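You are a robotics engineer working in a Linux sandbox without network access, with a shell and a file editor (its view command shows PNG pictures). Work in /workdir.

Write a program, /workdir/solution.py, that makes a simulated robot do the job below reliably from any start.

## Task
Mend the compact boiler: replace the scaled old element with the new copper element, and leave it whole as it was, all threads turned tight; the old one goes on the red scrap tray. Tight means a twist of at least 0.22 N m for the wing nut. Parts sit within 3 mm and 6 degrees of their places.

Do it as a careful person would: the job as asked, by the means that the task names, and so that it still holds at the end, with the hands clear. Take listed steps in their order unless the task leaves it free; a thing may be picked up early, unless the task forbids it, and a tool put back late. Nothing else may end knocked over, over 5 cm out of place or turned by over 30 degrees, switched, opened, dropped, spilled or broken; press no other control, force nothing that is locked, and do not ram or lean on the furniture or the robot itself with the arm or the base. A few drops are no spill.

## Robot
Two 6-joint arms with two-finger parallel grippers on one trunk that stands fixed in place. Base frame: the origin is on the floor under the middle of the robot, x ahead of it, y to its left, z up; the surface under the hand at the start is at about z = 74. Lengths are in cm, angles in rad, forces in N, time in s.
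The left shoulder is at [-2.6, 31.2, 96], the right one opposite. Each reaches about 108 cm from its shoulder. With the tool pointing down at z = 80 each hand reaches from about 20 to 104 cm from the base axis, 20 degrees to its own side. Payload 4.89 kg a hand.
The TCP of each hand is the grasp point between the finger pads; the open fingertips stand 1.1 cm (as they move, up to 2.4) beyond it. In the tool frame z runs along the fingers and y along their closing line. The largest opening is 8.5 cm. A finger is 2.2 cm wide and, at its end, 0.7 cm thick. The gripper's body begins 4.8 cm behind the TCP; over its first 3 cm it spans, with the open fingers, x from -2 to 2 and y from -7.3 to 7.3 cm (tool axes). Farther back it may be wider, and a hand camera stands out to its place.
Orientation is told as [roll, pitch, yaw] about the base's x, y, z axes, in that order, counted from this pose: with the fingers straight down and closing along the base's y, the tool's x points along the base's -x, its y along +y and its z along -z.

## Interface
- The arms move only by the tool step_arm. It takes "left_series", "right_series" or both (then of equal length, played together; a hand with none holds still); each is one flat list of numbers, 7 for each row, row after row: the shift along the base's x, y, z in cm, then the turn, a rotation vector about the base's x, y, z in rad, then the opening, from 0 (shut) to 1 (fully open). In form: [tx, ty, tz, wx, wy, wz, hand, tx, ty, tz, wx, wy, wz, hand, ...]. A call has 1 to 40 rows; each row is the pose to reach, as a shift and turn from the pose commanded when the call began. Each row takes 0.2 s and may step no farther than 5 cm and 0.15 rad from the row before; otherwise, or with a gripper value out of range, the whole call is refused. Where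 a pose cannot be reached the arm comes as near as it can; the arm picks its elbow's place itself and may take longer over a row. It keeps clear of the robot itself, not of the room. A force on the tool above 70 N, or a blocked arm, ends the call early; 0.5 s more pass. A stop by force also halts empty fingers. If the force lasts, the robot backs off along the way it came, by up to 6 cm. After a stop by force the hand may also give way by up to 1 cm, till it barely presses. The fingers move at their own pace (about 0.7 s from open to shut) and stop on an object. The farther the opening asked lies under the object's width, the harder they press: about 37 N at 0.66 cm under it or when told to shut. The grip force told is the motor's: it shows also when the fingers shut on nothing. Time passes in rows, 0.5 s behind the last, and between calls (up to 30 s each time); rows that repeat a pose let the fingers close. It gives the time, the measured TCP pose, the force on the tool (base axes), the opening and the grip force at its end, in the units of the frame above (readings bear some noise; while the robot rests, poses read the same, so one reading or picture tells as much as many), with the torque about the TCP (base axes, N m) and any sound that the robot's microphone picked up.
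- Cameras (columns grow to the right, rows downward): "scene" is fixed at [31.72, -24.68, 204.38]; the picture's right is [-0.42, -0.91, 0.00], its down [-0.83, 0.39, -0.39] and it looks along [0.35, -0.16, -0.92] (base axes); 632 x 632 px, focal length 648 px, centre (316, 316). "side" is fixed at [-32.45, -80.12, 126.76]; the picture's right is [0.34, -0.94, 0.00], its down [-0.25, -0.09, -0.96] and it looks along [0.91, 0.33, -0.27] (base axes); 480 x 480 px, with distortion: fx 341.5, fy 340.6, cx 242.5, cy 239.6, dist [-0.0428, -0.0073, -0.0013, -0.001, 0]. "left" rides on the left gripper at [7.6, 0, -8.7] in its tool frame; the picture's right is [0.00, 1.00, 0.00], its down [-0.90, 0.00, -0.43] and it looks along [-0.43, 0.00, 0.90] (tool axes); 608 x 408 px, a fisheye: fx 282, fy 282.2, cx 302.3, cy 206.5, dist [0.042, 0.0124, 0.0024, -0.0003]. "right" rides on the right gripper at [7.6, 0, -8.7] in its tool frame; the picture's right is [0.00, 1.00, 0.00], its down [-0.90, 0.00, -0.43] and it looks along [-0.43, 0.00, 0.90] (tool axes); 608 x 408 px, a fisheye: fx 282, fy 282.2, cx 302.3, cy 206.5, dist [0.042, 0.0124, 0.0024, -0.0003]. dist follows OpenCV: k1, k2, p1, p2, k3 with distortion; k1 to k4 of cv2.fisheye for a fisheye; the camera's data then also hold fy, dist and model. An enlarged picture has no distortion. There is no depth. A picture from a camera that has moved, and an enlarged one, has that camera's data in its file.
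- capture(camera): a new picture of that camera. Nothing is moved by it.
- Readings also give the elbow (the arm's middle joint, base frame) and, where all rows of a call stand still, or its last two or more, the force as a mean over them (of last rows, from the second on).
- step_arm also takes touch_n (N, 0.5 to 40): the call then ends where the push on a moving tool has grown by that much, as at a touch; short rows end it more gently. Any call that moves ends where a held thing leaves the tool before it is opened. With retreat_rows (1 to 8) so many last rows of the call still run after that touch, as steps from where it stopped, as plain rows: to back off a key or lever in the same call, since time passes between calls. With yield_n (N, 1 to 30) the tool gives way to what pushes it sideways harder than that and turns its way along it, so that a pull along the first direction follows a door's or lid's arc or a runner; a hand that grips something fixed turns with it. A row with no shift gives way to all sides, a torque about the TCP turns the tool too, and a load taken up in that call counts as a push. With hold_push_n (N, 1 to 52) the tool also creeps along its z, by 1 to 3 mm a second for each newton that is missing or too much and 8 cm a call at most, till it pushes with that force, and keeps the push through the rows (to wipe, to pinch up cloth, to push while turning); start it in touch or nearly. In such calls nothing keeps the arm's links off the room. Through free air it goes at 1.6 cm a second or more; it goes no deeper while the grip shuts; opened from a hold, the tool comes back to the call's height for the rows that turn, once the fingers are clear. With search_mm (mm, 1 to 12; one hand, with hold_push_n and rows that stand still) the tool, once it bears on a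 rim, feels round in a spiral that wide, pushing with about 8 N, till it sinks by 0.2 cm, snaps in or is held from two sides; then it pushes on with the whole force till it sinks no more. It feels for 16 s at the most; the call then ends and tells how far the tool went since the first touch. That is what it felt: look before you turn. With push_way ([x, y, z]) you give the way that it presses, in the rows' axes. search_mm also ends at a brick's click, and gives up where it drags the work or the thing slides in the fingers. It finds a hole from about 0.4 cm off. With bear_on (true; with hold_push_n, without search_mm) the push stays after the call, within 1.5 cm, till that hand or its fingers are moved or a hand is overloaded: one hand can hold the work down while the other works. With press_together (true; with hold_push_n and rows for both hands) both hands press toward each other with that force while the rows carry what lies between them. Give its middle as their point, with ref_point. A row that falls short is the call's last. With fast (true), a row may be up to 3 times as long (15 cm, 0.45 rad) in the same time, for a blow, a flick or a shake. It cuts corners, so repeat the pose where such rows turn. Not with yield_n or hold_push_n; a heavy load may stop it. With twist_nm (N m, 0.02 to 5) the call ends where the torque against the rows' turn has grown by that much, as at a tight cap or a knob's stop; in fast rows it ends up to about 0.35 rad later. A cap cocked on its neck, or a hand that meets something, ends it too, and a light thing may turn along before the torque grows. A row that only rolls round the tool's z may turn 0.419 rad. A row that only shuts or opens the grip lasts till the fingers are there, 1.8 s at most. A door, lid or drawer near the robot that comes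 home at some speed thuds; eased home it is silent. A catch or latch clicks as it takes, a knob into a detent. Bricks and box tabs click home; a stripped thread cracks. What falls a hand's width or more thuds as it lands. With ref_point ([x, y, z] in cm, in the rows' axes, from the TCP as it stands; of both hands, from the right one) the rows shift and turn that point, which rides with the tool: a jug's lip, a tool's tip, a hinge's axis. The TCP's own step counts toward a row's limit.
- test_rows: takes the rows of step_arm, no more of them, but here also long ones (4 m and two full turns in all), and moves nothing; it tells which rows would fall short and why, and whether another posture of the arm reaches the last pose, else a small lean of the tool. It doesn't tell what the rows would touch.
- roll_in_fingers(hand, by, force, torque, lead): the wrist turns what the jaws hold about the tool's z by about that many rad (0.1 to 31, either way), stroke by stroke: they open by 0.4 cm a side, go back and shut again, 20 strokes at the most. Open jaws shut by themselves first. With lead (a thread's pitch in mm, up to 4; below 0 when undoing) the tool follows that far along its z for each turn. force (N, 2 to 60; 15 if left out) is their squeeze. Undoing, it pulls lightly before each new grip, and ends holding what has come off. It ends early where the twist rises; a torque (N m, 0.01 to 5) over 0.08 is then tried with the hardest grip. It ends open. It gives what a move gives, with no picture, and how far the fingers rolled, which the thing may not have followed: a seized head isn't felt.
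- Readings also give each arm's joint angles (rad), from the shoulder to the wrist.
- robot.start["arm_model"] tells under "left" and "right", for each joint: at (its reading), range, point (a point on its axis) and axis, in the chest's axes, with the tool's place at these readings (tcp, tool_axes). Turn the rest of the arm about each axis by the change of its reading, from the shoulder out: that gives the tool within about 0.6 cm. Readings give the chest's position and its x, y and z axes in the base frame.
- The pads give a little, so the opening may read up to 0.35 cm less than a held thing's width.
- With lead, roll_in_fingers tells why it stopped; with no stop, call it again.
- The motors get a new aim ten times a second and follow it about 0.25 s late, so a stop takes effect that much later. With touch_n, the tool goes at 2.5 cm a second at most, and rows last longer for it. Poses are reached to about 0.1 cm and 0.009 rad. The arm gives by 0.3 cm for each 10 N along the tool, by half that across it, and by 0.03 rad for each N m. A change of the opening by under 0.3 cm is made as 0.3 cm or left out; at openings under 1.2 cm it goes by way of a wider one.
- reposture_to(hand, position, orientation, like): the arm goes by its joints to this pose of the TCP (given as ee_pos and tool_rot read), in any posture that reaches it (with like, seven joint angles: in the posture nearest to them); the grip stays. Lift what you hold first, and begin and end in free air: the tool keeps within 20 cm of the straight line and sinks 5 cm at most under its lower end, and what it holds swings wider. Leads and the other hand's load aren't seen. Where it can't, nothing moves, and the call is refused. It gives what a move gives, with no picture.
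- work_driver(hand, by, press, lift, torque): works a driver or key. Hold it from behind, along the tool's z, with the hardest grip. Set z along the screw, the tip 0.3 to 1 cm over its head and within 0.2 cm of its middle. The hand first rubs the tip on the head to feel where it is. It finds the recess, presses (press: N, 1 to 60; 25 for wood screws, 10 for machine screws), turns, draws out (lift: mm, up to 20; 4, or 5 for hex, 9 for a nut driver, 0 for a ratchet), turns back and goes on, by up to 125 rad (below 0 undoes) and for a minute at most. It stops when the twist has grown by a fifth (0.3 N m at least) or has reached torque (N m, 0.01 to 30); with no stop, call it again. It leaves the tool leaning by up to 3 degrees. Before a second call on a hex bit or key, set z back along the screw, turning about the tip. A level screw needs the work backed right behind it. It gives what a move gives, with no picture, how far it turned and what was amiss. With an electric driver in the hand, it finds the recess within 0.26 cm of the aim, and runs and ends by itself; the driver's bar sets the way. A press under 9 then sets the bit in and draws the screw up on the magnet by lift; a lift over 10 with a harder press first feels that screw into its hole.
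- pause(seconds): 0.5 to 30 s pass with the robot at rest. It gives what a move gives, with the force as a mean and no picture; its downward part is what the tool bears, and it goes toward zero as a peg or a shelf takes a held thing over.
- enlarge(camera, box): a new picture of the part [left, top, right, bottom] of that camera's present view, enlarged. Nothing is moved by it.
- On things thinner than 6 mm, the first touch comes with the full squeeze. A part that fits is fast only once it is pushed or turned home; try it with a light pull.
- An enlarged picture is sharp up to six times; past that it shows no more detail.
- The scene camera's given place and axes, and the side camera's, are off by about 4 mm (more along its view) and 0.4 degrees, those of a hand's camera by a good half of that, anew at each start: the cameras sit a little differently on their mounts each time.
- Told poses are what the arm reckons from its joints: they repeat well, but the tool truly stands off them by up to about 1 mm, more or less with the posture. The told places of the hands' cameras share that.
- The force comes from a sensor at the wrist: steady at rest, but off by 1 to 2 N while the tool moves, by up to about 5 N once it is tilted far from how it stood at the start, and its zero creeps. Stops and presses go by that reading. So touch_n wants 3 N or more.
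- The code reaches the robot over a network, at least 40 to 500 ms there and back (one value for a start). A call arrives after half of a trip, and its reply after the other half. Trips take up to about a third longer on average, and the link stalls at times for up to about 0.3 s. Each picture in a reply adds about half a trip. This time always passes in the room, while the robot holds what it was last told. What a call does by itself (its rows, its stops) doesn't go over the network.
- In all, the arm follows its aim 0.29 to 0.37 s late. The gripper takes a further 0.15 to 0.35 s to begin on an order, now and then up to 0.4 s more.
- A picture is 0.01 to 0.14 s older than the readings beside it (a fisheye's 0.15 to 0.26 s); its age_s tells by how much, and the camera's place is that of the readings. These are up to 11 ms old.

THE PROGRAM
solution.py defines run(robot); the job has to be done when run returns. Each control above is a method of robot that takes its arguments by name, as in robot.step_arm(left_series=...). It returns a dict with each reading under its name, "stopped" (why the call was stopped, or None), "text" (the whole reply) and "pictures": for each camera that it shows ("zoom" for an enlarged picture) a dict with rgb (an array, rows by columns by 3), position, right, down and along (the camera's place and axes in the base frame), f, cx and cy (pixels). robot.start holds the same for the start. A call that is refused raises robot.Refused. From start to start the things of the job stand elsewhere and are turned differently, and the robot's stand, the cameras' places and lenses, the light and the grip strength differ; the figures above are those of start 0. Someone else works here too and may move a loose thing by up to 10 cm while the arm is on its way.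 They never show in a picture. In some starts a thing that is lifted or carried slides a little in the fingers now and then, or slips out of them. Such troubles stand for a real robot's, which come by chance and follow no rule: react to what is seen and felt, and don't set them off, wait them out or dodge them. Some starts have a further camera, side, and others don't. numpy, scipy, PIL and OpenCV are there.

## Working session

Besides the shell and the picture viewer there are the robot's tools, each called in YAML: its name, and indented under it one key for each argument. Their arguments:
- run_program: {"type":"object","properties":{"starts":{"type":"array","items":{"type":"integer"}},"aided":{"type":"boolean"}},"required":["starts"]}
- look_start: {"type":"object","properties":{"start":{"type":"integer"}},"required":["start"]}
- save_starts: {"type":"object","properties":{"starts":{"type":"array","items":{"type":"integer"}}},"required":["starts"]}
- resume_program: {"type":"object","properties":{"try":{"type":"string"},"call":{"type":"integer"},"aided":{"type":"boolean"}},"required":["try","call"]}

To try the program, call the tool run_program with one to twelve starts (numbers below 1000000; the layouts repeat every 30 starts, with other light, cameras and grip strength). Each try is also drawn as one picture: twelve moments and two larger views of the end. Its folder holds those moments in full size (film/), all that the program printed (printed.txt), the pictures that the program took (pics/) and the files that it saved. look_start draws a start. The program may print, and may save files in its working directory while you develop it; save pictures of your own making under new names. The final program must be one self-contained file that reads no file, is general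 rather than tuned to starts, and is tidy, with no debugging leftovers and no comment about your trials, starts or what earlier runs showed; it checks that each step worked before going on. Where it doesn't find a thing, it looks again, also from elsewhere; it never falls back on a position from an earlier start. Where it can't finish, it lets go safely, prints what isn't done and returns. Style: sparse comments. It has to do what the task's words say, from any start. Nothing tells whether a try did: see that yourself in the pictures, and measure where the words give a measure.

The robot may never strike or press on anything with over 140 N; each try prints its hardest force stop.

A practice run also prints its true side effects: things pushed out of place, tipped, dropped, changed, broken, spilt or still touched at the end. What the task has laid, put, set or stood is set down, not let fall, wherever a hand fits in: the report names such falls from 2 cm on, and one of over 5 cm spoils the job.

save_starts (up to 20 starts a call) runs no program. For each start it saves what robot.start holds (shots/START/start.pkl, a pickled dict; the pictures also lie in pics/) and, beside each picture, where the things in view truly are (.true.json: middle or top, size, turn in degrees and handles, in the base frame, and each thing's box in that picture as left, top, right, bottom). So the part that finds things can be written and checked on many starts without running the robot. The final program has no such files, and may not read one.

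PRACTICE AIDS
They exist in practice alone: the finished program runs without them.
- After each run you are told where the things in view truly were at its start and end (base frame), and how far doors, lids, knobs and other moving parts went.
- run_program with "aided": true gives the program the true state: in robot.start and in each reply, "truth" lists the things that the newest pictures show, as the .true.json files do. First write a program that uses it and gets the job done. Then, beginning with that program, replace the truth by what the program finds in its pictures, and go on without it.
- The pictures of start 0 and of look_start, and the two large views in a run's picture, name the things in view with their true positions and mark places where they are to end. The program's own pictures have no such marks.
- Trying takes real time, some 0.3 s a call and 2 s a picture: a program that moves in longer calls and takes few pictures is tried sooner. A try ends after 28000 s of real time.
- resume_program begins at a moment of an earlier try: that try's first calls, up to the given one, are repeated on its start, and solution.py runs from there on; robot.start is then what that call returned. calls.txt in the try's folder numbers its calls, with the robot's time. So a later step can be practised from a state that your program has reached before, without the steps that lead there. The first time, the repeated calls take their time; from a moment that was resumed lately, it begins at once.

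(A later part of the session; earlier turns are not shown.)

```bash
cd /workdir && cat src/f_things.py src/g_work.py
```

```text
# ---------------------------------------------------------------- things

# A makeshift grip only serves to right a part that has fallen over.
Grip = collections.namedtuple('Grip', 'pose width opening makeshift')
# stops are the heights over the place at which the hand halts; play is how far over it a first touch may come.
Place = collections.namedtuple('Place', 'base pose stops play')
Way = collections.namedtuple('Way', 'arm grip place')
NUT_GAP, HUB = 2.8, 1.47
QUARTER = math.pi / 2
ROUND = np.arange(24) * math.pi / 12
BOTH, ACROSS = (0, math.pi), (-QUARTER, QUARTER)
SIDEWAYS = np.roll(np.eye(3), 1, axis=0)


def swings(least, most, step):
    return sorted({sign * angle for angle in np.arange(least, most + 0.01, step) for sign in (1, -1)}, key=abs)


def grips(contact, depth, width, opening, yaws, tilts=(0,), makeshift=0.0):
    """The pads close on the contact pose along its y, and the fingertips reach past it by the depth."""
    return [Grip(contact @ flat(0, 0, 0, yaw) @ pose(R=rot(Y * angle) @ DOWN) @ flat(0, 0, depth - fingertip(width)),
                 width, opening, makeshift) for yaw in yaws for angle in tilts]


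def thermostat_grips():
    found = grips(flat(0, 0, 1.0), 0.9, 4.0, 5.4, ROUND, swings(0, 0.6, 0.15) + swings(0.8, 2.4, 0.2))
    for yaw in ROUND:
        found += grips(flat(0, 0, 0, yaw) @ pose((1.2, 0, 1.0), SIDEWAYS), 0.6, 1.97, 3.4, BOTH, makeshift=0.8)
    for height in -2.2, -6.0:
        found += grips(flat(0, 0, height), 0.55, 0.6, 2.2, ROUND, swings(0.9, 3.0, 0.35), 0.6 - height / 10)
    return found


def nut_grips():
    found = [grip for angle in swings(0, 0.2, 0.1)
             for grip in grips(flat(0, 0, 0.6 + abs(angle)), 0.35, HUB, NUT_GAP, ACROSS, (angle,))]
    found += grips(flat(0, 0, 0.55), 0.35, HUB, 2.4, ACROSS, swings(0.4, 3.0, 0.26), 0.3)
    found += grips(flat(0, 0, 1.6), 0.6, 3.55, 4.5, BOTH, swings(0, 3.0, 0.2), 0.5)
    for depth in 0.7, 0.6:
        found += grips(flat(0, 0, 1.6), depth, 3.45, 4.4, [yaw + roll for yaw in BOTH for roll in (-0.33, 0.33)],
                       swings(0.97, 2.2, 0.2), 1.5 - depth)
    for y in -1.3, 1.3:
        found += grips(flat(0, y, 1.5), 0.35, 0.36, 1.6, ACROSS, swings(0, 3.0, 0.26), 1.0)
    return found


def frame_grips():
    return [*grips(flat(0, 0, 0.8), 0.5, 5.6, 7.0, ACROSS),
            *(grip for y in (-4.5, 0, 4.5) for grip in grips(flat(0, y, 0.7), 0.4, 5.6, 7.0, ACROSS, swings(0, 3.1, 0.31), 0.5))]


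def element_grips():
    found = grips(flat(0, 0, 2.15), 0.8, 2.16, 3.6, ROUND, swings(0, 0.6, 0.15))
    for quarter in range(4):
        side = flat(0, 0, 0, quarter * QUARTER)
        found += grips(side @ pose((4.9 if quarter % 2 else 2.7, 0, 0.25), SIDEWAYS), 1.0, 0.5, 2.6, BOTH,
                       swings(0, 0.9, 0.15), 0.2)
    found += grips(flat(0, 0, -4.5), 1.8, 6.7, WIDE, BOTH, swings(1.0, 3.1, 0.15), 0.5)
    for y in -2.9, 2.9:
        found += grips(flat(0, y, -5.0), 1.0, 3.46, 5.2, ACROSS, swings(1.0, 3.1, 0.15), 0.5)
    return found


def tumbled(period, step=0.31):
    """Rotations that cover all ways in which a thing can lie."""
    return [rot(Z * way) @ rot(Y * angle) @ rot(Z * spin) for angle in np.linspace(0, math.pi, 11)
            for way in np.linspace(0, 2 * math.pi, max(1, round(2 * math.pi * math.sin(angle) / step)), False)
            for spin in np.linspace(0, period, max(1, round(period / step)), False)]


class Thing:
    """T is its pose in the base frame; seen tells whether it is believed to be there, fixed that it is not loose.

    least is the share of its edges that a picture has to show. It repeats after a turn by period, 0 if it is round."""

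    def __init__(self, name, shape, least, period=math.pi, fixed=False):
        self.name, self.shape, self.least, self.period = name, shape, least, period
        self.T, self.seen, self.fixed = None, True, fixed
        self.turns = (0,)
        self.attitudes = [rot(Z * yaw) for yaw in np.arange(0, period + 0.01, 0.15)]

    def points(self):
        return apply(self.T, self.shape.hull)

    def middle(self):
        return apply(self.T, self.shape.middle)

    def centred(self, R):
        return pose(-R @ self.shape.middle, R)

    def standing(self, R):
        """The pose in which it rests on the origin."""
        return shifted(self.centred(R), -Z * apply(self.centred(R), self.shape.hull)[:, 2].min())

    def adopt(self, T):
        self.T = T if self.period else T @ flat(0, 0, 0, -yaw_of(inv(self.T) @ T))


class Part(Thing):
    """It belongs in its seats and waits at its spots; sides are the other ways in which it rests."""

    def __init__(self, name, shape, least, ways, fastening=None, period=math.pi, sway=0.0, sides=()):
        super().__init__(name, shape, least, period)
        self.grips, self.fastening, self.sway = ways, fastening, sway
        self.sides = [R @ rot(Z * spin) for R in sides for spin in (BOTH if period else ROUND[::2])]
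        self.attitudes += [rot(Z * yaw) @ R for R in sides for yaw in ROUND] + tumbled(period)
        self.seats, self.spots, self.misses = [], [], []

    def place_at(self, places):
        """The nearest of the places, if the part is over one."""
        near = [place for place in places if np.linalg.norm((place.base.T @ place.pose - self.T)[:2, 3]) < 1.5]
        return min(near, key=lambda place: gap(place.base.T @ place.pose, self.T)[1], default=None)

    def lift(self):
        """How far it has to rise straight up to be free."""
        place = self.place_at(self.seats + self.spots)
        return max(3.0, place.stops[0] - (self.T - place.base.T @ place.pose)[2, 3] if place else 0)


def resting(base, spots, height, yaws, stance=np.eye(4)):
    return [Place(base, flat(x, y, height, yaw) @ stance, (2.5,), 0.7) for x, y in spots for yaw in yaws]


def seats(base, y, height, yaws, stops, play):
    return [Place(base, flat(0, y, height, yaw), stops, play) for yaw in yaws]


def among(place, places):
    return any(place is other for other in places)
# ---------------------------------------------------------------- seeing and moving at the bench

SIDES = (0, -1.2, 1.2)
STEREO = ((-1, 1), (0, 2), (0, -2), (1.2, 2.6), (-1.2, -2.6), (0, 0.9), (0, -0.9))


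class Bench:
    def __init__(self, robot):
        self.robot = robot
        self.arms = [Arm(robot, 'left'), Arm(robot, 'right')]
        self.arm = None
        self.board, self.boiler = Thing('board', BOARD, 0.3, fixed=True), Thing('boiler', BOILER, 0.42, fixed=True)
        self.tube, self.tray = Thing('tube', SOCKET, 0.5, 0, fixed=True), Thing('scrap tray', TRAY, 0.4)
        self.cover = Part('cover', COVER, 0.35, grips(flat(0, 0, 7.5), 0.6, 2.6, 5.0, ACROSS), 'snap', sway=4.5)
        self.cover.seats = seats(self.boiler, 0, 89.4, BOTH, (7.6, 1.3), 0.6)
        self.cover.spots = [*resting(self.board, [(-14, -50)], TABLE_TOP, BOTH),
                            *resting(self.board, [(-16, 27), (-16, 24)], BOARD_TOP, BOTH)]
        self.thermostat = Part('thermostat', THERMOSTAT, 0.48, thermostat_grips(), 'snap', 0, sides=[rot(Y * 1.36)])
        self.thermostat.spots = seats(self.tube, 0, 0, ROUND, (9.6, 8.3), 0.6)
        self.nuts = [Part(f'{side} wing nut', NUT, 0.52, nut_grips(), 'thread', sides=[rot(Y * QUARTER) @ rot(Z * 0.33)])
                     for side in ('left', 'right')]
        for nut, y in zip(self.nuts, (STUD, -STUD)):
            nut.turns = np.arange(-4, 4) * math.pi / 8
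            nut.seats = seats(self.boiler, y, NUT_SEAT, ROUND, (3.3, 1.8), 1.1)
            nut.spots = resting(self.boiler, [(-8.8, 5.3), (-8.8, 2.0)], BOILER_TOP, ACROSS)
        self.frame = Part('clamp frame', FRAME, 0.4, frame_grips(), sway=3.0)
        self.frame.seats = seats(self.boiler, 0, 90.8, BOTH, (3.5, 2.1), 0.45)
        self.frame.spots = resting(self.boiler, [(-8.8, -8.6)], BOILER_TOP, BOTH)
        self.old, self.new = (Part(f'{age} element', ELEMENT, 0.35, element_grips(), sides=[rot(Y * 1.38)])
                              for age in ('old', 'new'))
        for element in self.old, self.new:
            element.seats = seats(self.boiler, 0, BOILER_TOP, BOTH, (11.5, 2.2, 0.9), 0.4)
            element.spots = resting(self.board, [(-10.5, -23.5), (-13, -22.5), (-9, -22)], BOARD_TOP + 9.2, ROUND[::2])
        self.thermostat.seats = seats(self.old, 0, 3.05, ROUND, (9.6, 8.3), 1.0)
        self.scrap = resting(self.tray, [(0, 0), (-2.5, -1.5)], 9.6, ROUND[::2])
        self.parts = [self.cover, self.thermostat, *self.nuts, self.frame, self.old, self.new]

    def beds(self, part, attitudes):
        """Level places at which the part can be set down in these attitudes."""
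        grounds = [(self.board, [(-9.5, -22.5), (-12, -24), (10, -26)], BOARD_TOP),
                   (self.board, [(-12, -46), (-12, -55)], TABLE_TOP), (self.tray, [(0, 0)], 0.4)]
        if part in self.nuts:
            grounds = [(self.boiler, [(-10, 5), (-10, 2), (8.8, 5), (8.8, -5)], BOILER_TOP)]
        return [place for base, spots, height in grounds for R in attitudes
                for place in resting(base, spots, height, ROUND[::2], part.standing(R))]

    def scenery(self, *skipped):
        """Shapes and poses of all that is known, but for the skipped things."""
        if self.arm and self.arm.part:
            self.arm.part.T = self.arm.pose @ self.arm.held
        things = [thing for thing in (self.board, self.boiler, self.tray, *self.parts)
                  if thing.T is not None and thing not in skipped]
        return [(TRAY_WALLS if thing is self.tray else thing.shape, thing.T) for thing in things] + [(ROOM, self.board.T)]

    def room(self, arm, T, opening):
        return clearance(arm.body(T, opening), self.scenery(arm.part))

    def use(self, arm):
        if arm is not self.arm:
            self.withdraw()
            self.arm = arm
        if not arm.calibrated:
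            self.calibrate()

    def withdraw(self):
        if self.arm:
            self.travel(self.arm.home)

    def travel(self, goal, opening=WIDE):
        """Up, across at the lowest height that is clear, and down to the goal."""
        arm = self.arm
        arm.aim = start = arm.pose
        jaw = 0 if arm.part else opening
        for rise in np.arange(0, 30, 1.0):
            height = max(start[2, 3], goal[2, 3]) + rise
            up, over = (shifted(T, Z * (height - T[2, 3])) for T in (start, goal))
            across = [arm.eased(T) for T in arm.sweep(up, over)]
            if all(self.room(arm, T, max(jaw, arm.width)) > 1.2 for T in across):
                break
        else:
            raise Trouble('there is no clear way for the hand')
        rising, sinking = ([arm.eased(T) for T in line(A, B, 3.0)] for A, B in ((start, up), (over, goal)))
        if arm.follow([*rising, *across, across[-1], *sinking], 3.5, jaw):
            raise Trouble('the hand was stopped on its way')

    def viewpoint(self, point, distance, turn):
        """A pose with the camera before the point and the hand turned by that much from straight ahead, if any."""
        arm = self.arm
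        out, sight = point - arm.base, unit(Z - 0.5 * Y) if arm.part else Z
        for leaning, more in sorted(itertools.product(np.arange(0, 1.05, 0.1), (0, 4, 8, 14)), key=lambda c: c[0] + c[1] / 20):
            T = tool(point, heading(out) + turn, unit(np.cross(out, Z)) * leaning)
            T = shifted(T, point - apply(T @ arm.camera, sight * (distance + more)))
            if arm.reaches(T) and self.room(arm, T, arm.width if arm.part else WIDE) > 3:
                return T
        return None

    def face(self, point, distance, turn):
        T = self.viewpoint(point, distance, turn)
        if T is not None:
            self.travel(T)
        return T is not None

    def calibrate(self):
        """Finds the boiler and the hand camera's true place from three sides."""
        arm, shut = self.arm, self.cover.fixed
        shape, others = (SHUT_BOILER, []) if shut else (BOILER, self.scenery(self.boiler))
        views = [arm.look(apply(self.boiler.T, box(-12, 11, -11.5, 11.5, 89, 93))) for turn in (-1.3, 0, 1.3)
                 if self.face(apply(self.boiler.T, (-1, 0, 92)), 30 if shut else 23, turn)]
        T, _ = fit(shape, self.boiler.T, views, [1.5, 1.5, 0, 0, 0, 0.04], 2.0 if shut else 1.0, others)
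        T, seen = fit(shape, T, views, [0.5, 0.5, 0, 0, 0, 0.02], 0.6, others, calibrate=arm)
        if seen < (0.2 if shut else 0.35):
            raise Trouble('the boiler is not seen')
        self.move_boiler(T)
        arm.calibrated = True

    def move_boiler(self, T):
        for part in self.parts:
            if part.fixed:
                part.T = T @ inv(self.boiler.T) @ part.T
        self.boiler.T, self.boiler.seen = T, True

    def check(self, thing, reach=0.6):
        """Looks from where the hand is, and takes over the thing's pose if it shows there."""
        points = apply(thing.T, box(-12, 7, -11.5, 11.5, 90, 91)) if thing is self.boiler else thing.points()
        view, middle = self.arm.look(points), thing.middle()
        others = self.scenery(thing, self.board if thing is self.tube else None)
        if view.exposure(thing.shape, thing.T, others) < 0.12:
            return thing.seen
        for size in reach, 2 * reach:
            T, seen = best(fit(thing.shape, turned(thing.T, Z * turn, middle), [view], [size, size, 0, 0, 0, 0.15], size,
                               others, pose(middle)) for turn in thing.turns)
            if seen > thing.least + 0.1:
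                break
        thing.seen = seen > thing.least
        if thing.seen and thing is self.boiler:
            self.move_boiler(T)
        elif thing.seen:
            thing.adopt(T)
        return thing.seen

    def check_grip(self):
        """Measures how the part sits in the fingers."""
        arm, part = self.arm, self.arm.part
        others = self.scenery(part)
        view, pads = arm.look(part.points()), arm.pose @ flat(0, 0, 1.5)
        starts = [turned(shifted(part.T, -Z * slide), pads[:3, 1] * angle, pads[:3, 3])
                  for angle in swings(0, 0.9, 0.3) for slide in (0, 0.6)]
        for tried in starts[:2], starts:
            T, seen = best(fit(part.shape, start, [view], [0.4, 0.05, 0.4, 0.02, 0.12, 0.12], 0.6, others, pads)
                           for start in tried)
            if seen > part.least + 0.1:
                break
        if seen > part.least:
            part.adopt(T)
            arm.held = inv(arm.pose) @ part.T

    def ground(self, points, thing):
        """The points, each set on whatever lies uppermost at its place."""
        heights = [shape.top(apply(inv(T), points)) + T[2, 3] for shape, T in self.scenery(thing, *self.parts)[:-1]]
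        return np.c_[points[:, :2], np.clip(np.max(heights, axis=0), TABLE_TOP, BOILER_TOP)]

    def matches(self, thing, starts, views, freedom):
        """The poses to which the pictures draw these starts, with their supports, the best first."""
        shape, others = thing.shape, self.scenery(thing)
        twins = [apply(T, shape.middle) for other, T in others if other is shape]
        finds = []
        for T in starts:
            for reach in shape.radius / 4, shape.radius / 10:
                T, seen = fit(shape, T, views, [reach, reach, freedom * reach, *[0.2 * isinstance(thing, Part)] * 2, 0.2],
                              reach, others, pose(apply(T, shape.middle)))
            if all(np.linalg.norm(apply(T, shape.middle) - twin) > shape.radius / 2 for twin in twins):
                finds.append((T, seen * min(1, *(view.exposure(shape, T, others) / 0.35 for view in views))))
        return sorted(finds, key=lambda found: -found[1])

    def measure(self, thing, guess):
        """Looks closely from two sides, and takes over the thing's pose if it shows there."""
        shape, step = thing.shape, thing.shape.radius / 11
        middle = apply(guess, shape.middle)
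        pairs = [[self.viewpoint(middle, 15 + 1.3 * shape.radius, turn) for turn in pair] for pair in STEREO]
        pairs = [pair for pair in pairs if all(T is not None for T in pair)]
        others = self.scenery(thing)

        def exposure(pair):
            return min(0.8, *(self.arm.preview(T).exposure(shape, guess, others) for T in pair))

        views = []
        for T in max(pairs, key=lambda pair: round(4 * exposure(pair)), default=()):
            self.travel(T)
            views.append(self.arm.look(middle + (shape.radius + 1.5) * np.vstack([np.eye(3), -np.eye(3)])))
        if not views:
            return False
        places = np.vstack([grid(middle + Z * step * level, 5 * step, step) for level in range(-6, 7)])
        starts = search(shape, [thing.centred(R) for R in thing.attitudes], places, step, views, 9)
        for T, seen in self.matches(thing, [guess, *starts], views, 1.0)[:1]:
            if seen > thing.least:
                T = turned(T, -lean(T[:3, 2]) * (tilt(T) < 0.04), T[:3, 3])
                points = apply(T, shape.hull)
                height = (points - self.ground(points, thing))[:, 2].min()
                thing.adopt(shifted(T, -Z * height * (abs(height) < 0.25)))
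                thing.seen, thing.least = True, min(thing.least, 0.8 * seen)
        return thing.seen

    def scan(self, thing, middle, turn, guesses):
        """Searches the ground round about the middle, and looks closer at the best find."""
        shape, step = thing.shape, thing.shape.radius / 11
        places = self.ground(grid(middle, 13, step), thing)
        if not self.face(places.mean(axis=0) + 3 * Z, 31, turn):
            return False
        view = self.arm.look(np.vstack([places, places + Z * shape.radius]))
        starts = search(shape, [thing.standing(R) for R in thing.attitudes], places, step, [view], 24)
        finds = self.matches(thing, [*guesses, *starts], [view], 0.5)
        return any(seen > 0.85 * thing.least and self.measure(thing, T) for T, seen in finds[:1])

    def locate(self, thing):
        """Looks round where the thing was, from several sides, and then all over the bench."""
        thing.seen, middle = False, thing.middle()
        if thing.fixed:
            found = any(self.face(middle, 17 + thing.shape.radius, turn) and self.check(thing, 1.0) for turn in SIDES)
        else:
            place = isinstance(thing, Part) and thing.place_at(thing.seats + thing.spots)
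            guesses = [place.base.T @ place.pose] if place else []
            tiles = apply(self.board.T, [(x, y, 0) for x in (-12, 10) for y in (-54, -32, -10, 12, 34)])
            tiles = sorted(tiles, key=lambda tile: np.linalg.norm((tile - middle)[:2]))
            areas = [*((middle, turn) for turn in (0, -1.8, 1.8)), *((tile, 0) for tile in tiles)]
            found = any(self.scan(thing, *area, guesses) for area in areas)
        if not found:
            thing.least *= 0.85
            raise Trouble(f'the {thing.name} was not found')

    def way_out(self, arm, T, opening, obstacles):
        """The room round the open hand at a grip, and a shift after which it can rise freely."""
        def room(shift):
            return clearance(arm.body(shifted(T, shift), opening, False), obstacles, 0.8)

        here, back = room(0), -T[:3, 2]
        for out in (4 * back, 5 * unit(back + Z), 4 * Z, 7.5 * back) if here > -0.1 else ():
            path = [*(out * share for share in (0.25, 0.5, 0.75, 1)), *(out + Z * rise for rise in (2, 4, 7, 11))]
            if all(room(shift) > min(here, 0.5) - 0.1 for shift in path):
                return here, out
        return -1, 4 * back

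    def plan(self, part, places, onward=()):
        """The arm, grip and place that suit best for bringing the part to one of the places, if any do.

        With onward places, it has to be possible to bring it on to one of those."""
        held = self.arm.part is part and not self.supposing
        ways = [self.arm.grip._replace(pose=inv(self.arm.held))] if held else part.grips
        ways = [grip for grip in ways if not (grip.makeshift and places[0].stops[1:])]
        if not ways:
            return None
        poses = np.array([grip.pose for grip in ways])
        goals = np.array([place.base.T @ place.pose for place in places])
        start, others = part.T, self.scenery(part)
        loose = [(other.shape, other.T) for other in self.parts if other is not part and not other.fixed]

        def strain(arm, hands, lift):
            low, high = arm.posture(hands), arm.posture(flat(0, 0, lift) @ hands)
            leaning = np.arccos(np.clip(-hands[:, 2, 2], -1, 1))
            cost = leaning + 0.5 * leaning ** 2 + 0.1 * np.abs(low.spin) + 0.4 * np.maximum(1 - high.slack, 0)
            able = low.free & (high.slack > -part.sway) & (leaning < 1.62)
            return np.where(able & (np.min([joint[:, 2] for joint in low.joints], axis=0) > TABLE_TOP + 7), cost, np.inf)

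        @functools.cache
        def fits(index):
            sunk = places[index].stops[1:]
            path = [(part.shape, shifted(goals[index], Z * height)) for height in ((0, 3, 6) if sunk else (0.8, 4))]
            return clearance(path, loose if sunk else others) > 0.4

        @functools.cache
        def leads_on(index):
            return not onward or self.suppose(part, goals[index], onward)

        options = []
        for arm in [self.arm] if held else self.arms:
            costs = np.zeros(1) if held else strain(arm, start @ poses, part.lift()) + 0.3 * (arm is not self.arm)
            for way in np.flatnonzero(costs < np.inf):
                grip = ways[way]
                missed = sum(np.all(np.less(gap(grip.pose, miss), (1.0, 0.4))) for miss in part.misses)
                totals = strain(arm, goals @ grip.pose, places[0].stops[0]) + np.linspace(0, 0.15, len(places))
                options.append((totals + costs[way] + grip.makeshift + 0.5 * missed, arm, grip))
        found, least = None, np.inf
        for totals, arm, grip in sorted(options, key=lambda option: option[0].min()):
            if totals.min() >= least:
                break
            tight = 0.8 if held else self.way_out(arm, start @ grip.pose, grip.opening, [(part.shape, start), *others])[0]
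            order = itertools.takewhile(lambda index: totals[index] + 0.4 * (0.8 - tight) < least, np.argsort(totals))
            for index in itertools.islice(filter(fits, order), (200 if held else 25) * (tight > 0.03)):
                room = self.way_out(arm, goals[index] @ grip.pose, grip.opening, [(part.shape, goals[index]), *others])[0]
                cost = totals[index] + 0.4 * (0.8 - min(tight, room))
                if room > (-0.1 if held else 0.05) and cost < least and leads_on(index):
                    found, least = Way(arm, grip, places[index]), cost - 0.05
                    if self.supposing or onward:
                        return found
        return found
```

```bash
cd /workdir && cat src/h_job.py dev/hooks.py dev/mock.py dev/lib.py dev/x1.py
```

```text
# ---------------------------------------------------------------- the job

PITCH, TIGHT = 0.125, 0.36
FIRST_SPIN, LAST_SPIN = 2.85, 2.85 - math.pi


class Spanner:
    """Rows that work a wing nut by its hub, told by the last joint's angle. The hand leans where the nut is far off."""

    def __init__(self, arm, T):
        self.arm = arm
        self.leaning = attitude(arm.eased(tool([*T[:2, 3], NUT_SEAT + 3.8], 0)))[1]
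        self.base = T[:3, 3].copy()
        self.straight = arm.posture(tool(self.base + 2.6 * Z, 0, self.leaning)).swing
        self.wings = yaw_of(T) + math.pi / 2 - self.straight

    def nut(self, spin):
        return flat(*self.base, self.straight + spin - math.pi / 2)

    def at(self, spin, lift=0.0):
        hub = self.base + Z * (0.6 + 1.2 * np.linalg.norm(self.leaning) + lift)
        return self.arm.eased(tool(hub, self.straight + spin, self.leaning) @ flat(0, 0, -2.0))

    def roll(self, first, last, jaw, lift=0.0, step=0.4):
        spins = np.linspace(first, last, max(1, math.ceil(abs(last - first) / step)) + 1)
        return [(self.at(spin, lift), jaw) for spin in spins[1:]]

    def stroke(self, first, last, step):
        self.base[2] = max(self.base[2] + PITCH * (last - first) / (2 * math.pi), NUT_SEAT)
        return self.roll(first, last, 0, step=step)

    def regrip(self, first, last):
        """Lets go, turns the hand above the wings, and takes the hub again."""
        rise = [(self.at(first, lift), NUT_GAP) for lift in (0, 1.5, 2.2)]
        sink = [(self.at(last, lift), NUT_GAP) for lift in (2.2, 0.7, 0, 0, 0)]
        return [(self.at(first), 0), *rise, *self.roll(first, last, NUT_GAP, 2.2), *sink, (self.at(last), 0)]


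class Job(Bench):
    def survey(self):
        for arm in self.arms:
            arm.follow(arm.sweep(arm.pose, arm.home), 3.5)
        stances = [flat(0, 0, 0, yaw) for yaw in np.arange(-1.0, 0.8, 0.06)]
        best = None, 0
        for camera in sorted(self.robot.start['pictures'], key=lambda name: name != 'scene'):
            view = View(self.robot.capture(camera=camera)['pictures'][camera])
            finds = [fit(BENCH, T, [view], [2, 2, 0.4, 0, 0, 0.06], 2.0)
                     for T in search(BENCH, stances, grid((85, 0, 0), (24, 54), 1.5), 1.5, [view], 6)]
            best = max([best, *finds], key=lambda found: found[1])
            if best[1] > 0.46:
                break
        self.board.T = self.boiler.T = flat(*best[0][:2, 3], 0, yaw_of(best[0]))
        for part in self.cover, *self.nuts, self.frame, self.old:
            part.T, part.fixed, part.seen = self.boiler.T @ part.seats[0].pose, True, True
        self.thermostat.T = self.old.T @ self.thermostat.seats[0].pose
        self.thermostat.fixed = self.thermostat.seen = True
        self.use(max(self.arms, key=lambda arm: arm.posture(self.boiler.T @ tool(100 * Z, 0)).slack))
        self.board.T = self.boiler.T
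        self.tube.T, self.tray.T = self.board.T @ pose(TUBE), self.board.T @ flat(0, 26.5, BOARD_TOP)
        self.board.seen = self.tube.seen = self.tray.seen = self.boiler.fixed = self.tube.fixed = True
        self.new.T = self.board.T @ flat(2, -26, BOARD_TOP + 9.2)
        self.locate(self.new)

    def close_on(self, part, goal, width):
        """Goes down round the part and shuts the fingers; gives the force reading from before."""
        arm = self.arm
        arm.approach([goal @ flat(0, 0, -2.4)], 1.0)
        if arm.approach([goal @ flat(0, 0, -0.8), goal], touch_n=6) and gap(arm.pose, goal)[0] > 0.3:
            part.seen = part.fixed
            raise Trouble(f'the fingers met something on their way to the {part.name}')
        unloaded = arm.force[2]
        arm.set_jaw(0)
        if abs(arm.width - width) > 0.4:
            part.seen = part.fixed
            raise Trouble(f'the fingers missed the {part.name}')
        return unloaded

    def pick(self, part, grip):
        arm, before, lift = self.arm, part.T, part.lift()
        self.travel(part.T @ grip.pose @ flat(0, 0, -4), grip.opening)
        if not self.check(part) or np.any(np.greater(gap(before, part.T), (1.5, 0.3))):
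            raise Trouble(f'the {part.name} is not where it was')
        unloaded = self.close_on(part, part.T @ grip.pose, grip.width)
        arm.part, arm.grip, arm.held, fixed, part.fixed = part, grip, inv(grip.pose), part.fixed, False
        if arm.nudge(Z * 3, 0.4) or unloaded - arm.force[2] > 12:
            arm.part, part.fixed = None, fixed
            raise Trouble(f'the {part.name} does not come away')
        if lift > 3:
            arm.nudge(Z * (lift - 3), 1.0)

    def unscrew(self, nut):
        """Half turns, each with a light pull at its end, till the nut comes away."""
        over = tool(nut.middle() + 3 * Z, 0)
        self.use(max(self.arms, key=lambda arm: min(arm.posture(over).slack, 1) + 0.3 * (arm is self.arm)))
        arm = self.arm
        self.travel(Spanner(arm, nut.T).at(0, 4), NUT_GAP)
        if not self.check(nut):
            raise Trouble(f'the {nut.name} is not seen on its stud')
        spanner = Spanner(arm, nut.T)
        first, last = (spanner.wings + FIRST_SPIN) % math.pi - FIRST_SPIN, -LAST_SPIN
        arm.play(spanner.roll(0, first, NUT_GAP, 4))
        unloaded = self.close_on(nut, spanner.at(first), nut.grips[0].width)
        arm.aim = spanner.at(first)
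        rows = spanner.stroke(first, last, 0.2)
        for _ in range(26):
            stopped = arm.play(rows + [(spanner.at(last, 0.4), 0)] * 3)
            nut.T = spanner.nut(last)
            if stopped or abs(arm.width - nut.grips[0].width) > 0.5:
                break
            if unloaded - arm.force[2] < 3:
                held = inv(spanner.at(last)) @ nut.T
                if not arm.nudge(Z * 0.7, 0.2, touch_n=5):
                    arm.part, arm.grip, arm.held, nut.fixed = nut, nut.grips[0], held, False
                    arm.nudge(Z * 2, 0.5)
                    return
                arm.aim = shifted(arm.pose, Z * (unloaded - arm.force[2]) / 17)
            rows = spanner.regrip(last, -FIRST_SPIN) + spanner.stroke(-FIRST_SPIN, last, 0.4)
        raise Trouble(f'the {nut.name} does not come off')

    def screw(self, nut, place):
        """Turns the nut that rests on its stud down and tight."""
        arm = self.arm
        stud = (place.base.T @ place.pose)[:3, 3]
        arm.nudge(-0.2 * Z)
        start = [turned(arm.aim, -Z * angle, stud) for angle in np.arange(0, math.pi, 0.14)]
        arm.follow([arm.aim, *itertools.takewhile(arm.reaches, start)])
        T = arm.pose @ arm.held
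        nut.T = flat(*stud[:2], T[2, 3], yaw_of(T))
        arm.part, nut.fixed = None, True
        arm.set_jaw(NUT_GAP)
        spanner = Spanner(arm, nut.T)
        first = (spanner.wings - LAST_SPIN) % math.pi + LAST_SPIN
        arm.nudge(2.4 * Z, 1.2, hold=0)
        arm.aim = arm.pose
        arm.follow(arm.sweep(arm.pose, spanner.at(first, 2.2)))
        unloaded = arm.torque[2]
        self.close_on(nut, spanner.at(first), nut.grips[0].width)
        arm.aim = spanner.at(first)
        for count in range(24):
            last = LAST_SPIN
            if arm.play(spanner.stroke(first, last, 0.4 if count < 8 else 0.2), twist_nm=0.12):
                last = wrap(attitude(arm.pose)[0] - spanner.straight)
                while last > -2.7 and arm.torque[2] - unloaded < TIGHT:
                    last -= 0.1
                    arm.play([(spanner.at(last), 0)])
            nut.T = spanner.nut(last)
            if arm.torque[2] - unloaded >= TIGHT:
                nut.T[2, 3] = NUT_SEAT
                return arm.set_jaw(NUT_GAP)
            first = last + math.pi
            arm.play(spanner.regrip(last, first))
        raise Trouble(f'the {nut.name} does not get tight')

    def height_over(self, place):
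        return (self.arm.pose @ self.arm.held - place.base.T @ place.pose)[2, 3]

    def lower(self, place):
        """Lines the held part up over the place and lowers it till it touches; tells whether it got there."""
        arm = self.arm

        def over(height):
            return shifted(place.base.T @ place.pose @ inv(arm.held), Z * height)

        self.travel(over(place.stops[0]))
        for height, lower in zip(place.stops, place.stops[1:] or (1.0,)):
            for _ in range(3):
                aimed = over(height)
                self.check_grip()
                if place.base is not self.board and not self.check(place.base):
                    raise Trouble(f'the {place.base.name} is not where it was')
                if np.all(np.less(gap(aimed, over(height)), (0.5, 0.05))):
                    break
                arm.aim = arm.pose
                arm.go(over(height), 1.0)
            if arm.approach([over(lower + 0.6), over(lower)][len(place.stops) < 2:], touch_n=5):
                return False
        arm.approach([over(-0.8)], 0.25 if place.stops[-1] < 3 else 0.5, touch_n=3.5)
        if self.height_over(place) > place.play and len(place.stops) > 1:
            arm.play([(arm.aim, 0)] * 3, hold_push_n=8, search_mm=3, push_way=[0, 0, -1])
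        return self.height_over(place) < place.play

    def press(self, part):
        """Pushes on the part's top with shut fingertips, harder and harder, till it snaps in."""
        arm = self.arm
        top = apply(part.T, Z * (part.shape.high[2] + fingertip(0)))
        arm.go(tool(top + Z, attitude(arm.pose)[0]), 1.0)
        arm.set_jaw(0)
        unloaded = arm.force[2]
        arm.nudge(-1.8 * Z, 0.25, touch_n=4)
        for _ in range(9):
            if 'snap' in arm.sounds or arm.force[2] - unloaded > 50:
                break
            arm.nudge(-0.45 * Z, 0.25, hold=0)
        arm.nudge(Z * (3 + (arm.force[2] - unloaded) / 17), 1.0)
        arm.set_jaw(part.grips[0].opening)
        if 'snap' not in arm.sounds:
            raise Trouble(f'the {part.name} does not snap in')

    def put(self, place):
        arm, part, grip = self.arm, self.arm.part, self.arm.grip
        fasten = any(place is seat for seat in part.seats)
        arm.sounds.clear()
        if not self.lower(place):
            arm.aim = arm.pose
            arm.nudge(Z * max(place.stops[0] - self.height_over(place), 0), 0.7)
            raise Trouble(f'the {part.name} does not go into its place')
        part.T = arm.pose @ arm.held
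        part.T = flat(*part.T[:2, 3], (place.base.T @ place.pose)[2, 3], yaw_of(part.T))
        if fasten and part.fastening == 'thread':
            self.screw(part, place)
        else:
            arm.part, part.fixed = None, fasten
            arm.set_jaw(grip.opening)
        arm.go(arm.aim @ flat(0, 0, -4), 1.0)
        if fasten and part.fastening == 'snap' and 'snap' not in arm.sounds:
            self.press(part)
        if not self.check(part):
            raise Trouble(f'the {part.name} is not seen where it was put')
        if fasten and not part.fastening and self.check(self.boiler):
            if np.any(np.greater(gap(part.T, place.base.T @ place.pose), (0.22, 0.07))):
                raise Trouble(f'the {part.name} sits askew')

    def back_off(self):
        """Opens fingers that carry nothing, and draws them back."""
        arm = self.arm
        arm.aim = arm.pose
        if not arm.part:
            arm.set_jaw(min(WIDE, max(arm.width + 1.3, NUT_GAP)) if arm.jaw == 0 else arm.jaw)
            arm.go(arm.aim @ flat(0, 0, -4), 1.0)

    def let_go(self):
        """Sets down what the hand still holds, and takes the hand away."""
        arm = self.arm
        try:
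            if arm.part:
                self.put(self.way(arm.part, arm.part.spots)[2])
        except Trouble:
            if arm.part:
                arm.nudge(-40 * Z, 0.5, touch_n=4)
                arm.part = None
        self.back_off()
        self.withdraw()

    def way(self, part, places):
        way = self.plan(part, places) or self.plan(part, part.spots)
        if not way:
            raise Trouble(f'no hand can move the {part.name}')
        return way

    def take(self, part, places):
        if not part.seen:
            self.locate(part)
        if part.fixed and part.fastening == 'thread':
            return self.unscrew(part)
        arm, grip, _ = self.way(part, places)
        self.use(arm)
        self.pick(part, grip)

    def bring(self, part, places):
        """Takes the part to one of the places, by way of a resting spot where need be."""
        for _ in range(8):
            try:
                if not places[0].base.seen:
                    self.locate(places[0].base)
                if self.arm.part is not part:
                    self.take(part, places)
                place = self.way(part, places)[2]
                self.put(place)
                if any(place is wanted for wanted in places):
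                    return
            except Trouble as trouble:
                print(f'Trying again: {trouble}.')
                self.back_off()
        raise Trouble(f'the {part.name} could not be brought to its place')

    def remove(self, part):
        self.bring(part, part.spots)

    def refit(self, part):
        self.bring(part, part.seats)

    def uncover(self):
        self.remove(self.cover)
        self.calibrate()

    def renew(self):
        self.refit(self.new)
        self.thermostat.seats = [seat._replace(base=self.new) for seat in self.thermostat.seats]

    def free_tube(self):
        if not self.plan(self.thermostat, self.thermostat.spots):
            self.remove(self.new)

    def steps(self):
        yield 'find the boiler and the new element', self.survey
        yield 'take the cover off', self.uncover
        yield 'make room at the tube', self.free_tube
        for part in self.thermostat, *self.nuts, self.frame:
            yield f'take the {part.name} off', functools.partial(self.remove, part)
        yield 'put the old element on the scrap tray', functools.partial(self.bring, self.old, self.scrap)
        yield 'fit the new element', self.renew
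        for part in self.frame, *self.nuts, self.thermostat, self.cover:
            yield f'fit the {part.name}', functools.partial(self.refit, part)
        yield 'take the hands away', self.withdraw


def run(robot):
    job = Job(robot)
    steps = list(job.steps())
    for index, (name, step) in enumerate(steps):
        try:
            step()
        except (Trouble, robot.Refused) as trouble:
            print(f'Stopped: {trouble}. Not done: {"; ".join(name for name, _ in steps[index:])}.')
            with contextlib.suppress(Trouble, robot.Refused):
                if job.arm:
                    job.let_go()
            return
    print('The boiler is mended.')

# ================================================================ development hooks
import pickle, sys, time, traceback
np.set_printoptions(precision=2, suppress=True, linewidth=220)
_LOG = open('log.txt', 'w'); _REC = []; _S = dict(call=0, t=0, truth={}, job=None)
def _log(*a): print(f"[{_S['call']:4d} {_S['t']:6.1f}]", *a, file=_LOG, flush=True)
_NAMES = {'cover': 'service cover', 'thermostat': 'stem thermostat', 'left wing nut': 'wing nut', 'right wing nut': 'wing nut', 'clamp frame': 'clamp frame',
          'old element': 'scaled old element', 'new element': 'new copper element', 'scrap tray': 'scrap tray', 'boiler': 'compact boiler'}
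class _Robot:
    def __init__(s, r): s.r = r; s.start = r.start; s.Refused = r.Refused; s.note(r.start)
    def note(s, rep):
        _S['t'] = rep.get('t', _S['t'])
        if rep.get('truth') is not None: _S['truth'] = rep['truth']
    def __getattr__(s, name):
        def call(**kw):
            rep = getattr(s.r, name)(**kw); _S['call'] += 1; s.note(rep)
            for p in (rep.get('pictures') or {}).values(): p['call'] = _S['call']
            if name == 'step_arm':
                side = 'left' if 'left_series' in kw else 'right'; ser = kw[side + '_series']; job = _S['job']
                B = inv(job.board.T) if job and job.board.T is not None else np.eye(4)
                ex = [l for l in rep['text'].split('\n') if not l.startswith(('t:', 'left_', 'right_', 'chest', 'left joints', 'right joints'))]
                _log(f"   {side[0]} n={len(ser)//7} {({k: v for k, v in kw.items() if 'series' not in k}) or ''} p={apply(B, rep[side+'_ee_pos'])} r={np.array(rep[side+'_tool_rot'])}",
                     f"f={np.array(rep[side+'_ft_force'])} tz={rep[side+'_ft_torque'][2]} w={rep[side+'_opening']} g={rep[side+'_grasp_force']}", ' | '.join(ex).replace("; the commanded pose now lies on the row's line, as far along as the tool got", '')[:260])
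            return rep
        return call
def _vs(thing, T):
    c = [t for t in _S['truth'] or [] if t['name'] == _NAMES.get(thing.name) and 'centre' in t]
    if not c: return ''
    m = apply(T, thing.shape.middle); t = min(c, key=lambda t: np.linalg.norm(t['centre'] - m))
    return f"ERR {m - t['centre']} yaw {math.degrees(wrap(yaw_of(T) - math.radians(t['yaw'] + 90), math.pi)):.1f} tilt {math.degrees(tilt(T)):.1f}/{t.get('tilt')}"
_fit = fit; _LAST = []
def fit(shape, start, views, spread, reach, others=(), axes=None, calibrate=None):
    T, seen = _fit(shape, start, views, spread, reach, others, axes, calibrate)
    names = {id(v): k for k, v in globals().items() if isinstance(v, Shape)}
    _LAST.append(dict(shape=names[id(shape)], start=start, T=T, seen=seen, spread=spread, reach=reach, axes=axes, others=[(names[id(s)], P) for s, P in others],
                      views=[dict(lens={k: x for k, x in v.lens.items() if k != 'rgb'}, tool=v.tool, width=v.width, mount=v.arm.mount.copy() if v.arm else None) for v in views]))
    return T, seen
_vinit = View.__init__
def _vi(s, picture, arm=None): _vinit(s, picture, arm); s.width = arm.width if arm else None
View.__init__ = _vi
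def _wrap(name, who):
    f = getattr(Job, name)
    def g(s, *a, **k):
        del _LAST[:]; thing = who(s, *a)
        try: return f(s, *a, **k)
        finally:
            if _LAST:
                r = _LAST[-1] if name == 'calibrate' else max(_LAST, key=lambda r: r['seen']); r.update(kind=name, name=thing.name, truth=_S['truth'], call=_S['call']); _REC.append(r)
                pickle.dump(_REC, open('fits.pkl', 'wb'))
                L = inv(s.board.T) @ r['T']; d = (r['T'] - r['start'])[:3, 3]
                _log(f"{name} {thing.name}: seen {r['seen']:.2f} at {L[:3,3]} yaw {math.degrees(yaw_of(L)):.1f} moved {d} {_vs(thing, r['T'])}", np.r_[s.arm.mount[:3], 100 * s.arm.mount[3:]] if name == 'calibrate' else '')
            del _LAST[:]
    setattr(Job, name, g)
_wrap('check', lambda s, t, *a: t); _wrap('check_grip', lambda s: s.arm.part); _wrap('calibrate', lambda s: s.boiler)
_face = Job.face
def _f(s, *a):
    if len(_LAST) > 3 and s.board.T is not None and _LAST[-1]['shape'] != 'BENCH':
        rs = sorted(_LAST, key=lambda r: -r['seen']); _log('finds', [(round(r['seen'], 2), (inv(s.board.T) @ r['T'])[:3, 3], round(tilt(r['T']), 2)) for r in rs[:4]])
        rs[0].update(kind='scan', name=rs[0]['shape'], truth=_S['truth'], call=_S['call']); _REC.append(rs[0]); del _LAST[:]
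    return _face(s, *a)
Job.face = _f
def _say(name):
    f = getattr(Job, name)
    def g(s, *a, **k):
        _log('>>', name, *[x.name if isinstance(x, Thing) else (x.base.name, x.pose[:3, 3]) if isinstance(x, Place) else '' for x in a])
        r = f(s, *a, **k)
        if name == 'lower': _log('<<', name, r, 'height', round(s.height_over(a[0]), 2), _vs(s.arm.part, s.arm.pose @ s.arm.held))
        return r
    setattr(Job, name, g)
for _n in ('pick', 'put', 'lower', 'press', 'unscrew', 'screw', 'locate', 'scan', 'let_go', 'back_off'): _say(_n)
_jinit = Job.__init__
def _ji(s, robot): _S['job'] = s; _jinit(s, robot)
Job.__init__ = _ji
_print = print
def print(*a, **k):
    if 'file' not in k: _log('PRINT', *a); a = (f"[{_S['call']} {_S['t']}]", *a)
    _print(*a, **k)
    if 'file' not in k and 'Trying again' in str(a):
        _S['troubles'] = _S.get('troubles', 0) + 1
        if _S['troubles'] > _MAXTROUBLE: raise RuntimeError('dev limit')
_MAXTROUBLE = 4
_run = run
def run(robot):
    try: _run(_Robot(robot))
    except Exception: print(traceback.format_exc()[-900:])
"""Kinematic dry run of the whole job on the known layouts: no pictures, no contact."""
import sys,json,time; sys.path.insert(0,'/workdir/dev')
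import lib; from lib import *
from scipy.spatial.transform import Rotation as Rot
def truths(n):
    seen={}
    for f in glob.glob(f'/workdir/shots/{n}/pics/*.true.json'):
        d=json.load(open(f))
        for t in (d if isinstance(d,list) else d.get('things',d.get('truth',[]))): seen[t['name']]=t
    return seen
class Robot:
    class Refused(Exception): pass
    def __init__(s,n):
        s.start=pickle.load(open(f'/workdir/shots/{n}/start.pkl','rb')); s.t=0; s.job=None
        s.T={k:pose(s.start[k+'_ee_pos'],Rot.from_euler('xyz',s.start[k+'_tool_rot']).as_matrix()@DOWN) for k in('left','right')}
        s.w={'left':8.5,'right':8.5}; s.tq=0
    def step_arm(s,left_series=None,right_series=None,**kw):
        k='left' if left_series else 'right'; rows=np.array(left_series or right_series).reshape(-1,7); assert len(rows)<=40
        arm=s.job.arms[k=='right']; last=T0=s.T[k]; stopped=None
        for r in rows:
            T=pose(T0[:3,3]+r[:3],rot(r[3:6])@T0[:3,:3]); d,a=gap(T,last)
            w=rotvec(T[:3,:3]@last[:3,:3].T)
            assert d<=5 and (a<=0.15 or (a<=0.419 and np.linalg.norm(np.cross(w,T[:3,2]))<0.03)),(d,a)
            p=arm.posture(T); assert p.slack>0.05 and abs(p.spin)<3.03,(p.slack,p.spin)
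            assert abs(p.spin-arm.posture(last).spin)<1
            s.t+=0.2; last=T
            if 'touch_n' in kw and arm.part and getattr(s,'floor',None) is not None and (T@arm.held)[2,3]<s.floor+0.02: stopped='touch'; last=shifted(T,Z*(s.floor-(T@arm.held)[2,3])); break
        s.t+=0.8; s.T[k]=last; fz=0
        if getattr(s,'pulls',0)>0 and len(rows)>4 and r[6]==0: s.pulls-=1; fz=-6
        if 'twist_nm' in kw:
            s.turns-=1
            if s.turns==0: stopped='twist'; s.tq=0.15
        elif s.tq: s.tq+=0.09
        s.w[k]=r[6]*8.5 if r[6]>0 else s.gw
        return {k+'_ee_pos':last[:3,3].copy(),k+'_tool_rot':Rot.from_matrix(last[:3,:3]@DOWN).as_euler('xyz'),k+'_ft_force':[0,0,fz],k+'_ft_torque':[0,0,s.tq],k+'_opening':s.w[k],'text':'heard: snap','stopped':stopped}
class Dry(Job):
    def calibrate(s):
        for turn in -1.3,0,1.3: s.face(apply(s.boiler.T,(-1,0,92)),30 if s.cover.fixed else 23,turn)
        s.arm.calibrated=s.boiler.seen=True
    def check(s,t,reach=0): t.seen=True; return True
    def check_grip(s): return True
    def locate(s,t):
        s.face(t.middle(),31); t.T=s.newT; s.face(t.middle(),26); t.seen=True
    def pick(s,part,grip):
        s.robot.gw=grip.width; s.robot.floor=None; s.p0=s.arm.posture(part.T@grip.pose); s.l0=np.linalg.norm(attitude(part.T@grip.pose)[1]); super().pick(part,grip)
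    def lower(s,place):
        s.robot.floor=(place.base.T@place.pose)[2,3]; r=super().lower(place); s.robot.floor=None
        a=s.arm; p=a.posture(a.pose); L=inv(s.board.T)@place.base.T@place.pose
        print(f"   {a.part.name:15s} {a.side:5s} pick lean {s.l0:.2f} spin {s.p0.spin:5.2f} slack {s.p0.slack:4.1f} | put ({L[0,3]:.1f},{L[1,3]:.1f}) lean {np.linalg.norm(attitude(a.pose)[1]):.2f} spin {p.spin:5.2f} slack {p.slack:4.1f} w {a.grip.width}") if VERB else None
        return r
    def unscrew(s,nut):
        s.robot.gw=1.47; s.robot.floor=None; s.robot.pulls=4; super().unscrew(nut); s.p0=s.arm.posture(s.arm.pose); s.l0=np.linalg.norm(attitude(s.arm.pose)[1])
    def screw(s,nut,place): s.robot.turns=3; super().screw(nut,place); s.robot.tq=0
def dry(n,newT=None):
    tr=truths(n); R=Robot(n); j=Dry(R); R.job=j
    B=flat(*tr['service cover']['centre'][:2],0,math.radians(tr['service cover']['yaw']+90))
    e=tr['new copper element']
    if newT is not None: j.newT=B@newT
    elif e['tilt']>40: j.newT=B@flat(9.5,-27.5,75.2,-0.0)@j.new.stances[1]@flat(0,0,3)@flat(0,0,0); j.newT[2,3]=75.2+j.new.stances[1][2,3]
    else: j.newT=flat(*e['centre'][:2],84.4,math.radians(e['yaw']+90))
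    R.capture=lambda camera:{'pictures':R.start['pictures']}
    lib.search=lambda *a:[B]; lib.fit=lambda s,T,*a,**k:(T,0.7)
    t0=time.time(); print('layout',n,'new at',(inv(B)@j.newT)[:3,3])
    for name,step in j.steps():
        try: step()
        except Trouble as e: print('   FAIL',name,e); return False
    print(f'   ok sim {R.t:.0f}s cpu {time.time()-t0:.1f}s'); return True
VERB=True
if __name__=='__main__':
    for n in map(int,sys.argv[1:]): dry(n)
import glob,os,pickle
import numpy as np
np.set_printoptions(precision=3, suppress=True, linewidth=170)
for _f in sorted(glob.glob('/workdir/src/[a-z]_*.py')):
    exec(compile(open(_f).read(),_f,'exec'),globals())
class FakeArm:
    def __init__(s): s.mount=np.zeros(6); s.width=8.5; s.pose=np.eye(4); s.part=None
def load(run,arm=None,widths={}):
    out=[]
    for i,s in enumerate(pickle.load(open(f'/workdir/runs/{run}/shots.pkl','rb'))):
        if arm: arm.pose=pose(s['p'],s['R']); arm.width=widths.get(i,8.5)
        v=View(s['pic'],arm); v.tag=s['tag']; v.truth=s.get('truth'); v.tool=pose(s['p'],s['R']); out.append(v)
    return out
def overlay(view,items,others=(),up=1.0,gamma=0.6):
    im=(255*(view.rgb/255.)**gamma).astype(np.uint8)
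    im=cv2.resize(im,None,fx=up,fy=up,interpolation=cv2.INTER_CUBIC)
    for k,(shape,T) in enumerate(items):
        idx=view.visible(shape,T,[o for j,o in enumerate(items) if j!=k]+list(others))
        if not len(idx): continue
        px,n=view.normals(apply(T,shape.points[idx]),shape.ways[idx]@T[:3,:3].T)
        tr=view.match(px,n,max(1,0.035*view.scale(apply(T,shape.middle))))[1]
        for p,nn,t in zip(px,n,tr):
            p=(p+.5)*up-.5; d=np.array([nn[1],-nn[0]])*2
            cv2.line(im,tuple(((p-d)*16).astype(int).tolist()),tuple(((p+d)*16).astype(int).tolist()),(0,255,0) if t>0.4 else (255,0,255),1,cv2.LINE_AA,4)
    return im
def show(ims,cols,path='/tmp/a.png'):
    h=max(i.shape[0] for i in ims); w=max(i.shape[1] for i in ims)
    W=np.zeros((h*((len(ims)+cols-1)//cols),w*cols,3),np.uint8)
    for j,im in enumerate(ims): W[j//cols*h:j//cols*h+im.shape[0],j%cols*w:j%cols*w+im.shape[1]]=im
    cv2.imwrite(path,W[...,::-1])
def _steps(self):
    yield 'survey', self.survey
    yield 'uncover', self.uncover
    yield 'tube', self.free_tube
    yield 'thermo out', functools.partial(self.remove, self.thermostat)
    yield 'thermo in', functools.partial(self.refit, self.thermostat)
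    yield 'cover on', functools.partial(self.refit, self.cover)
    yield 'away', self.withdraw
Job.steps=_steps
```

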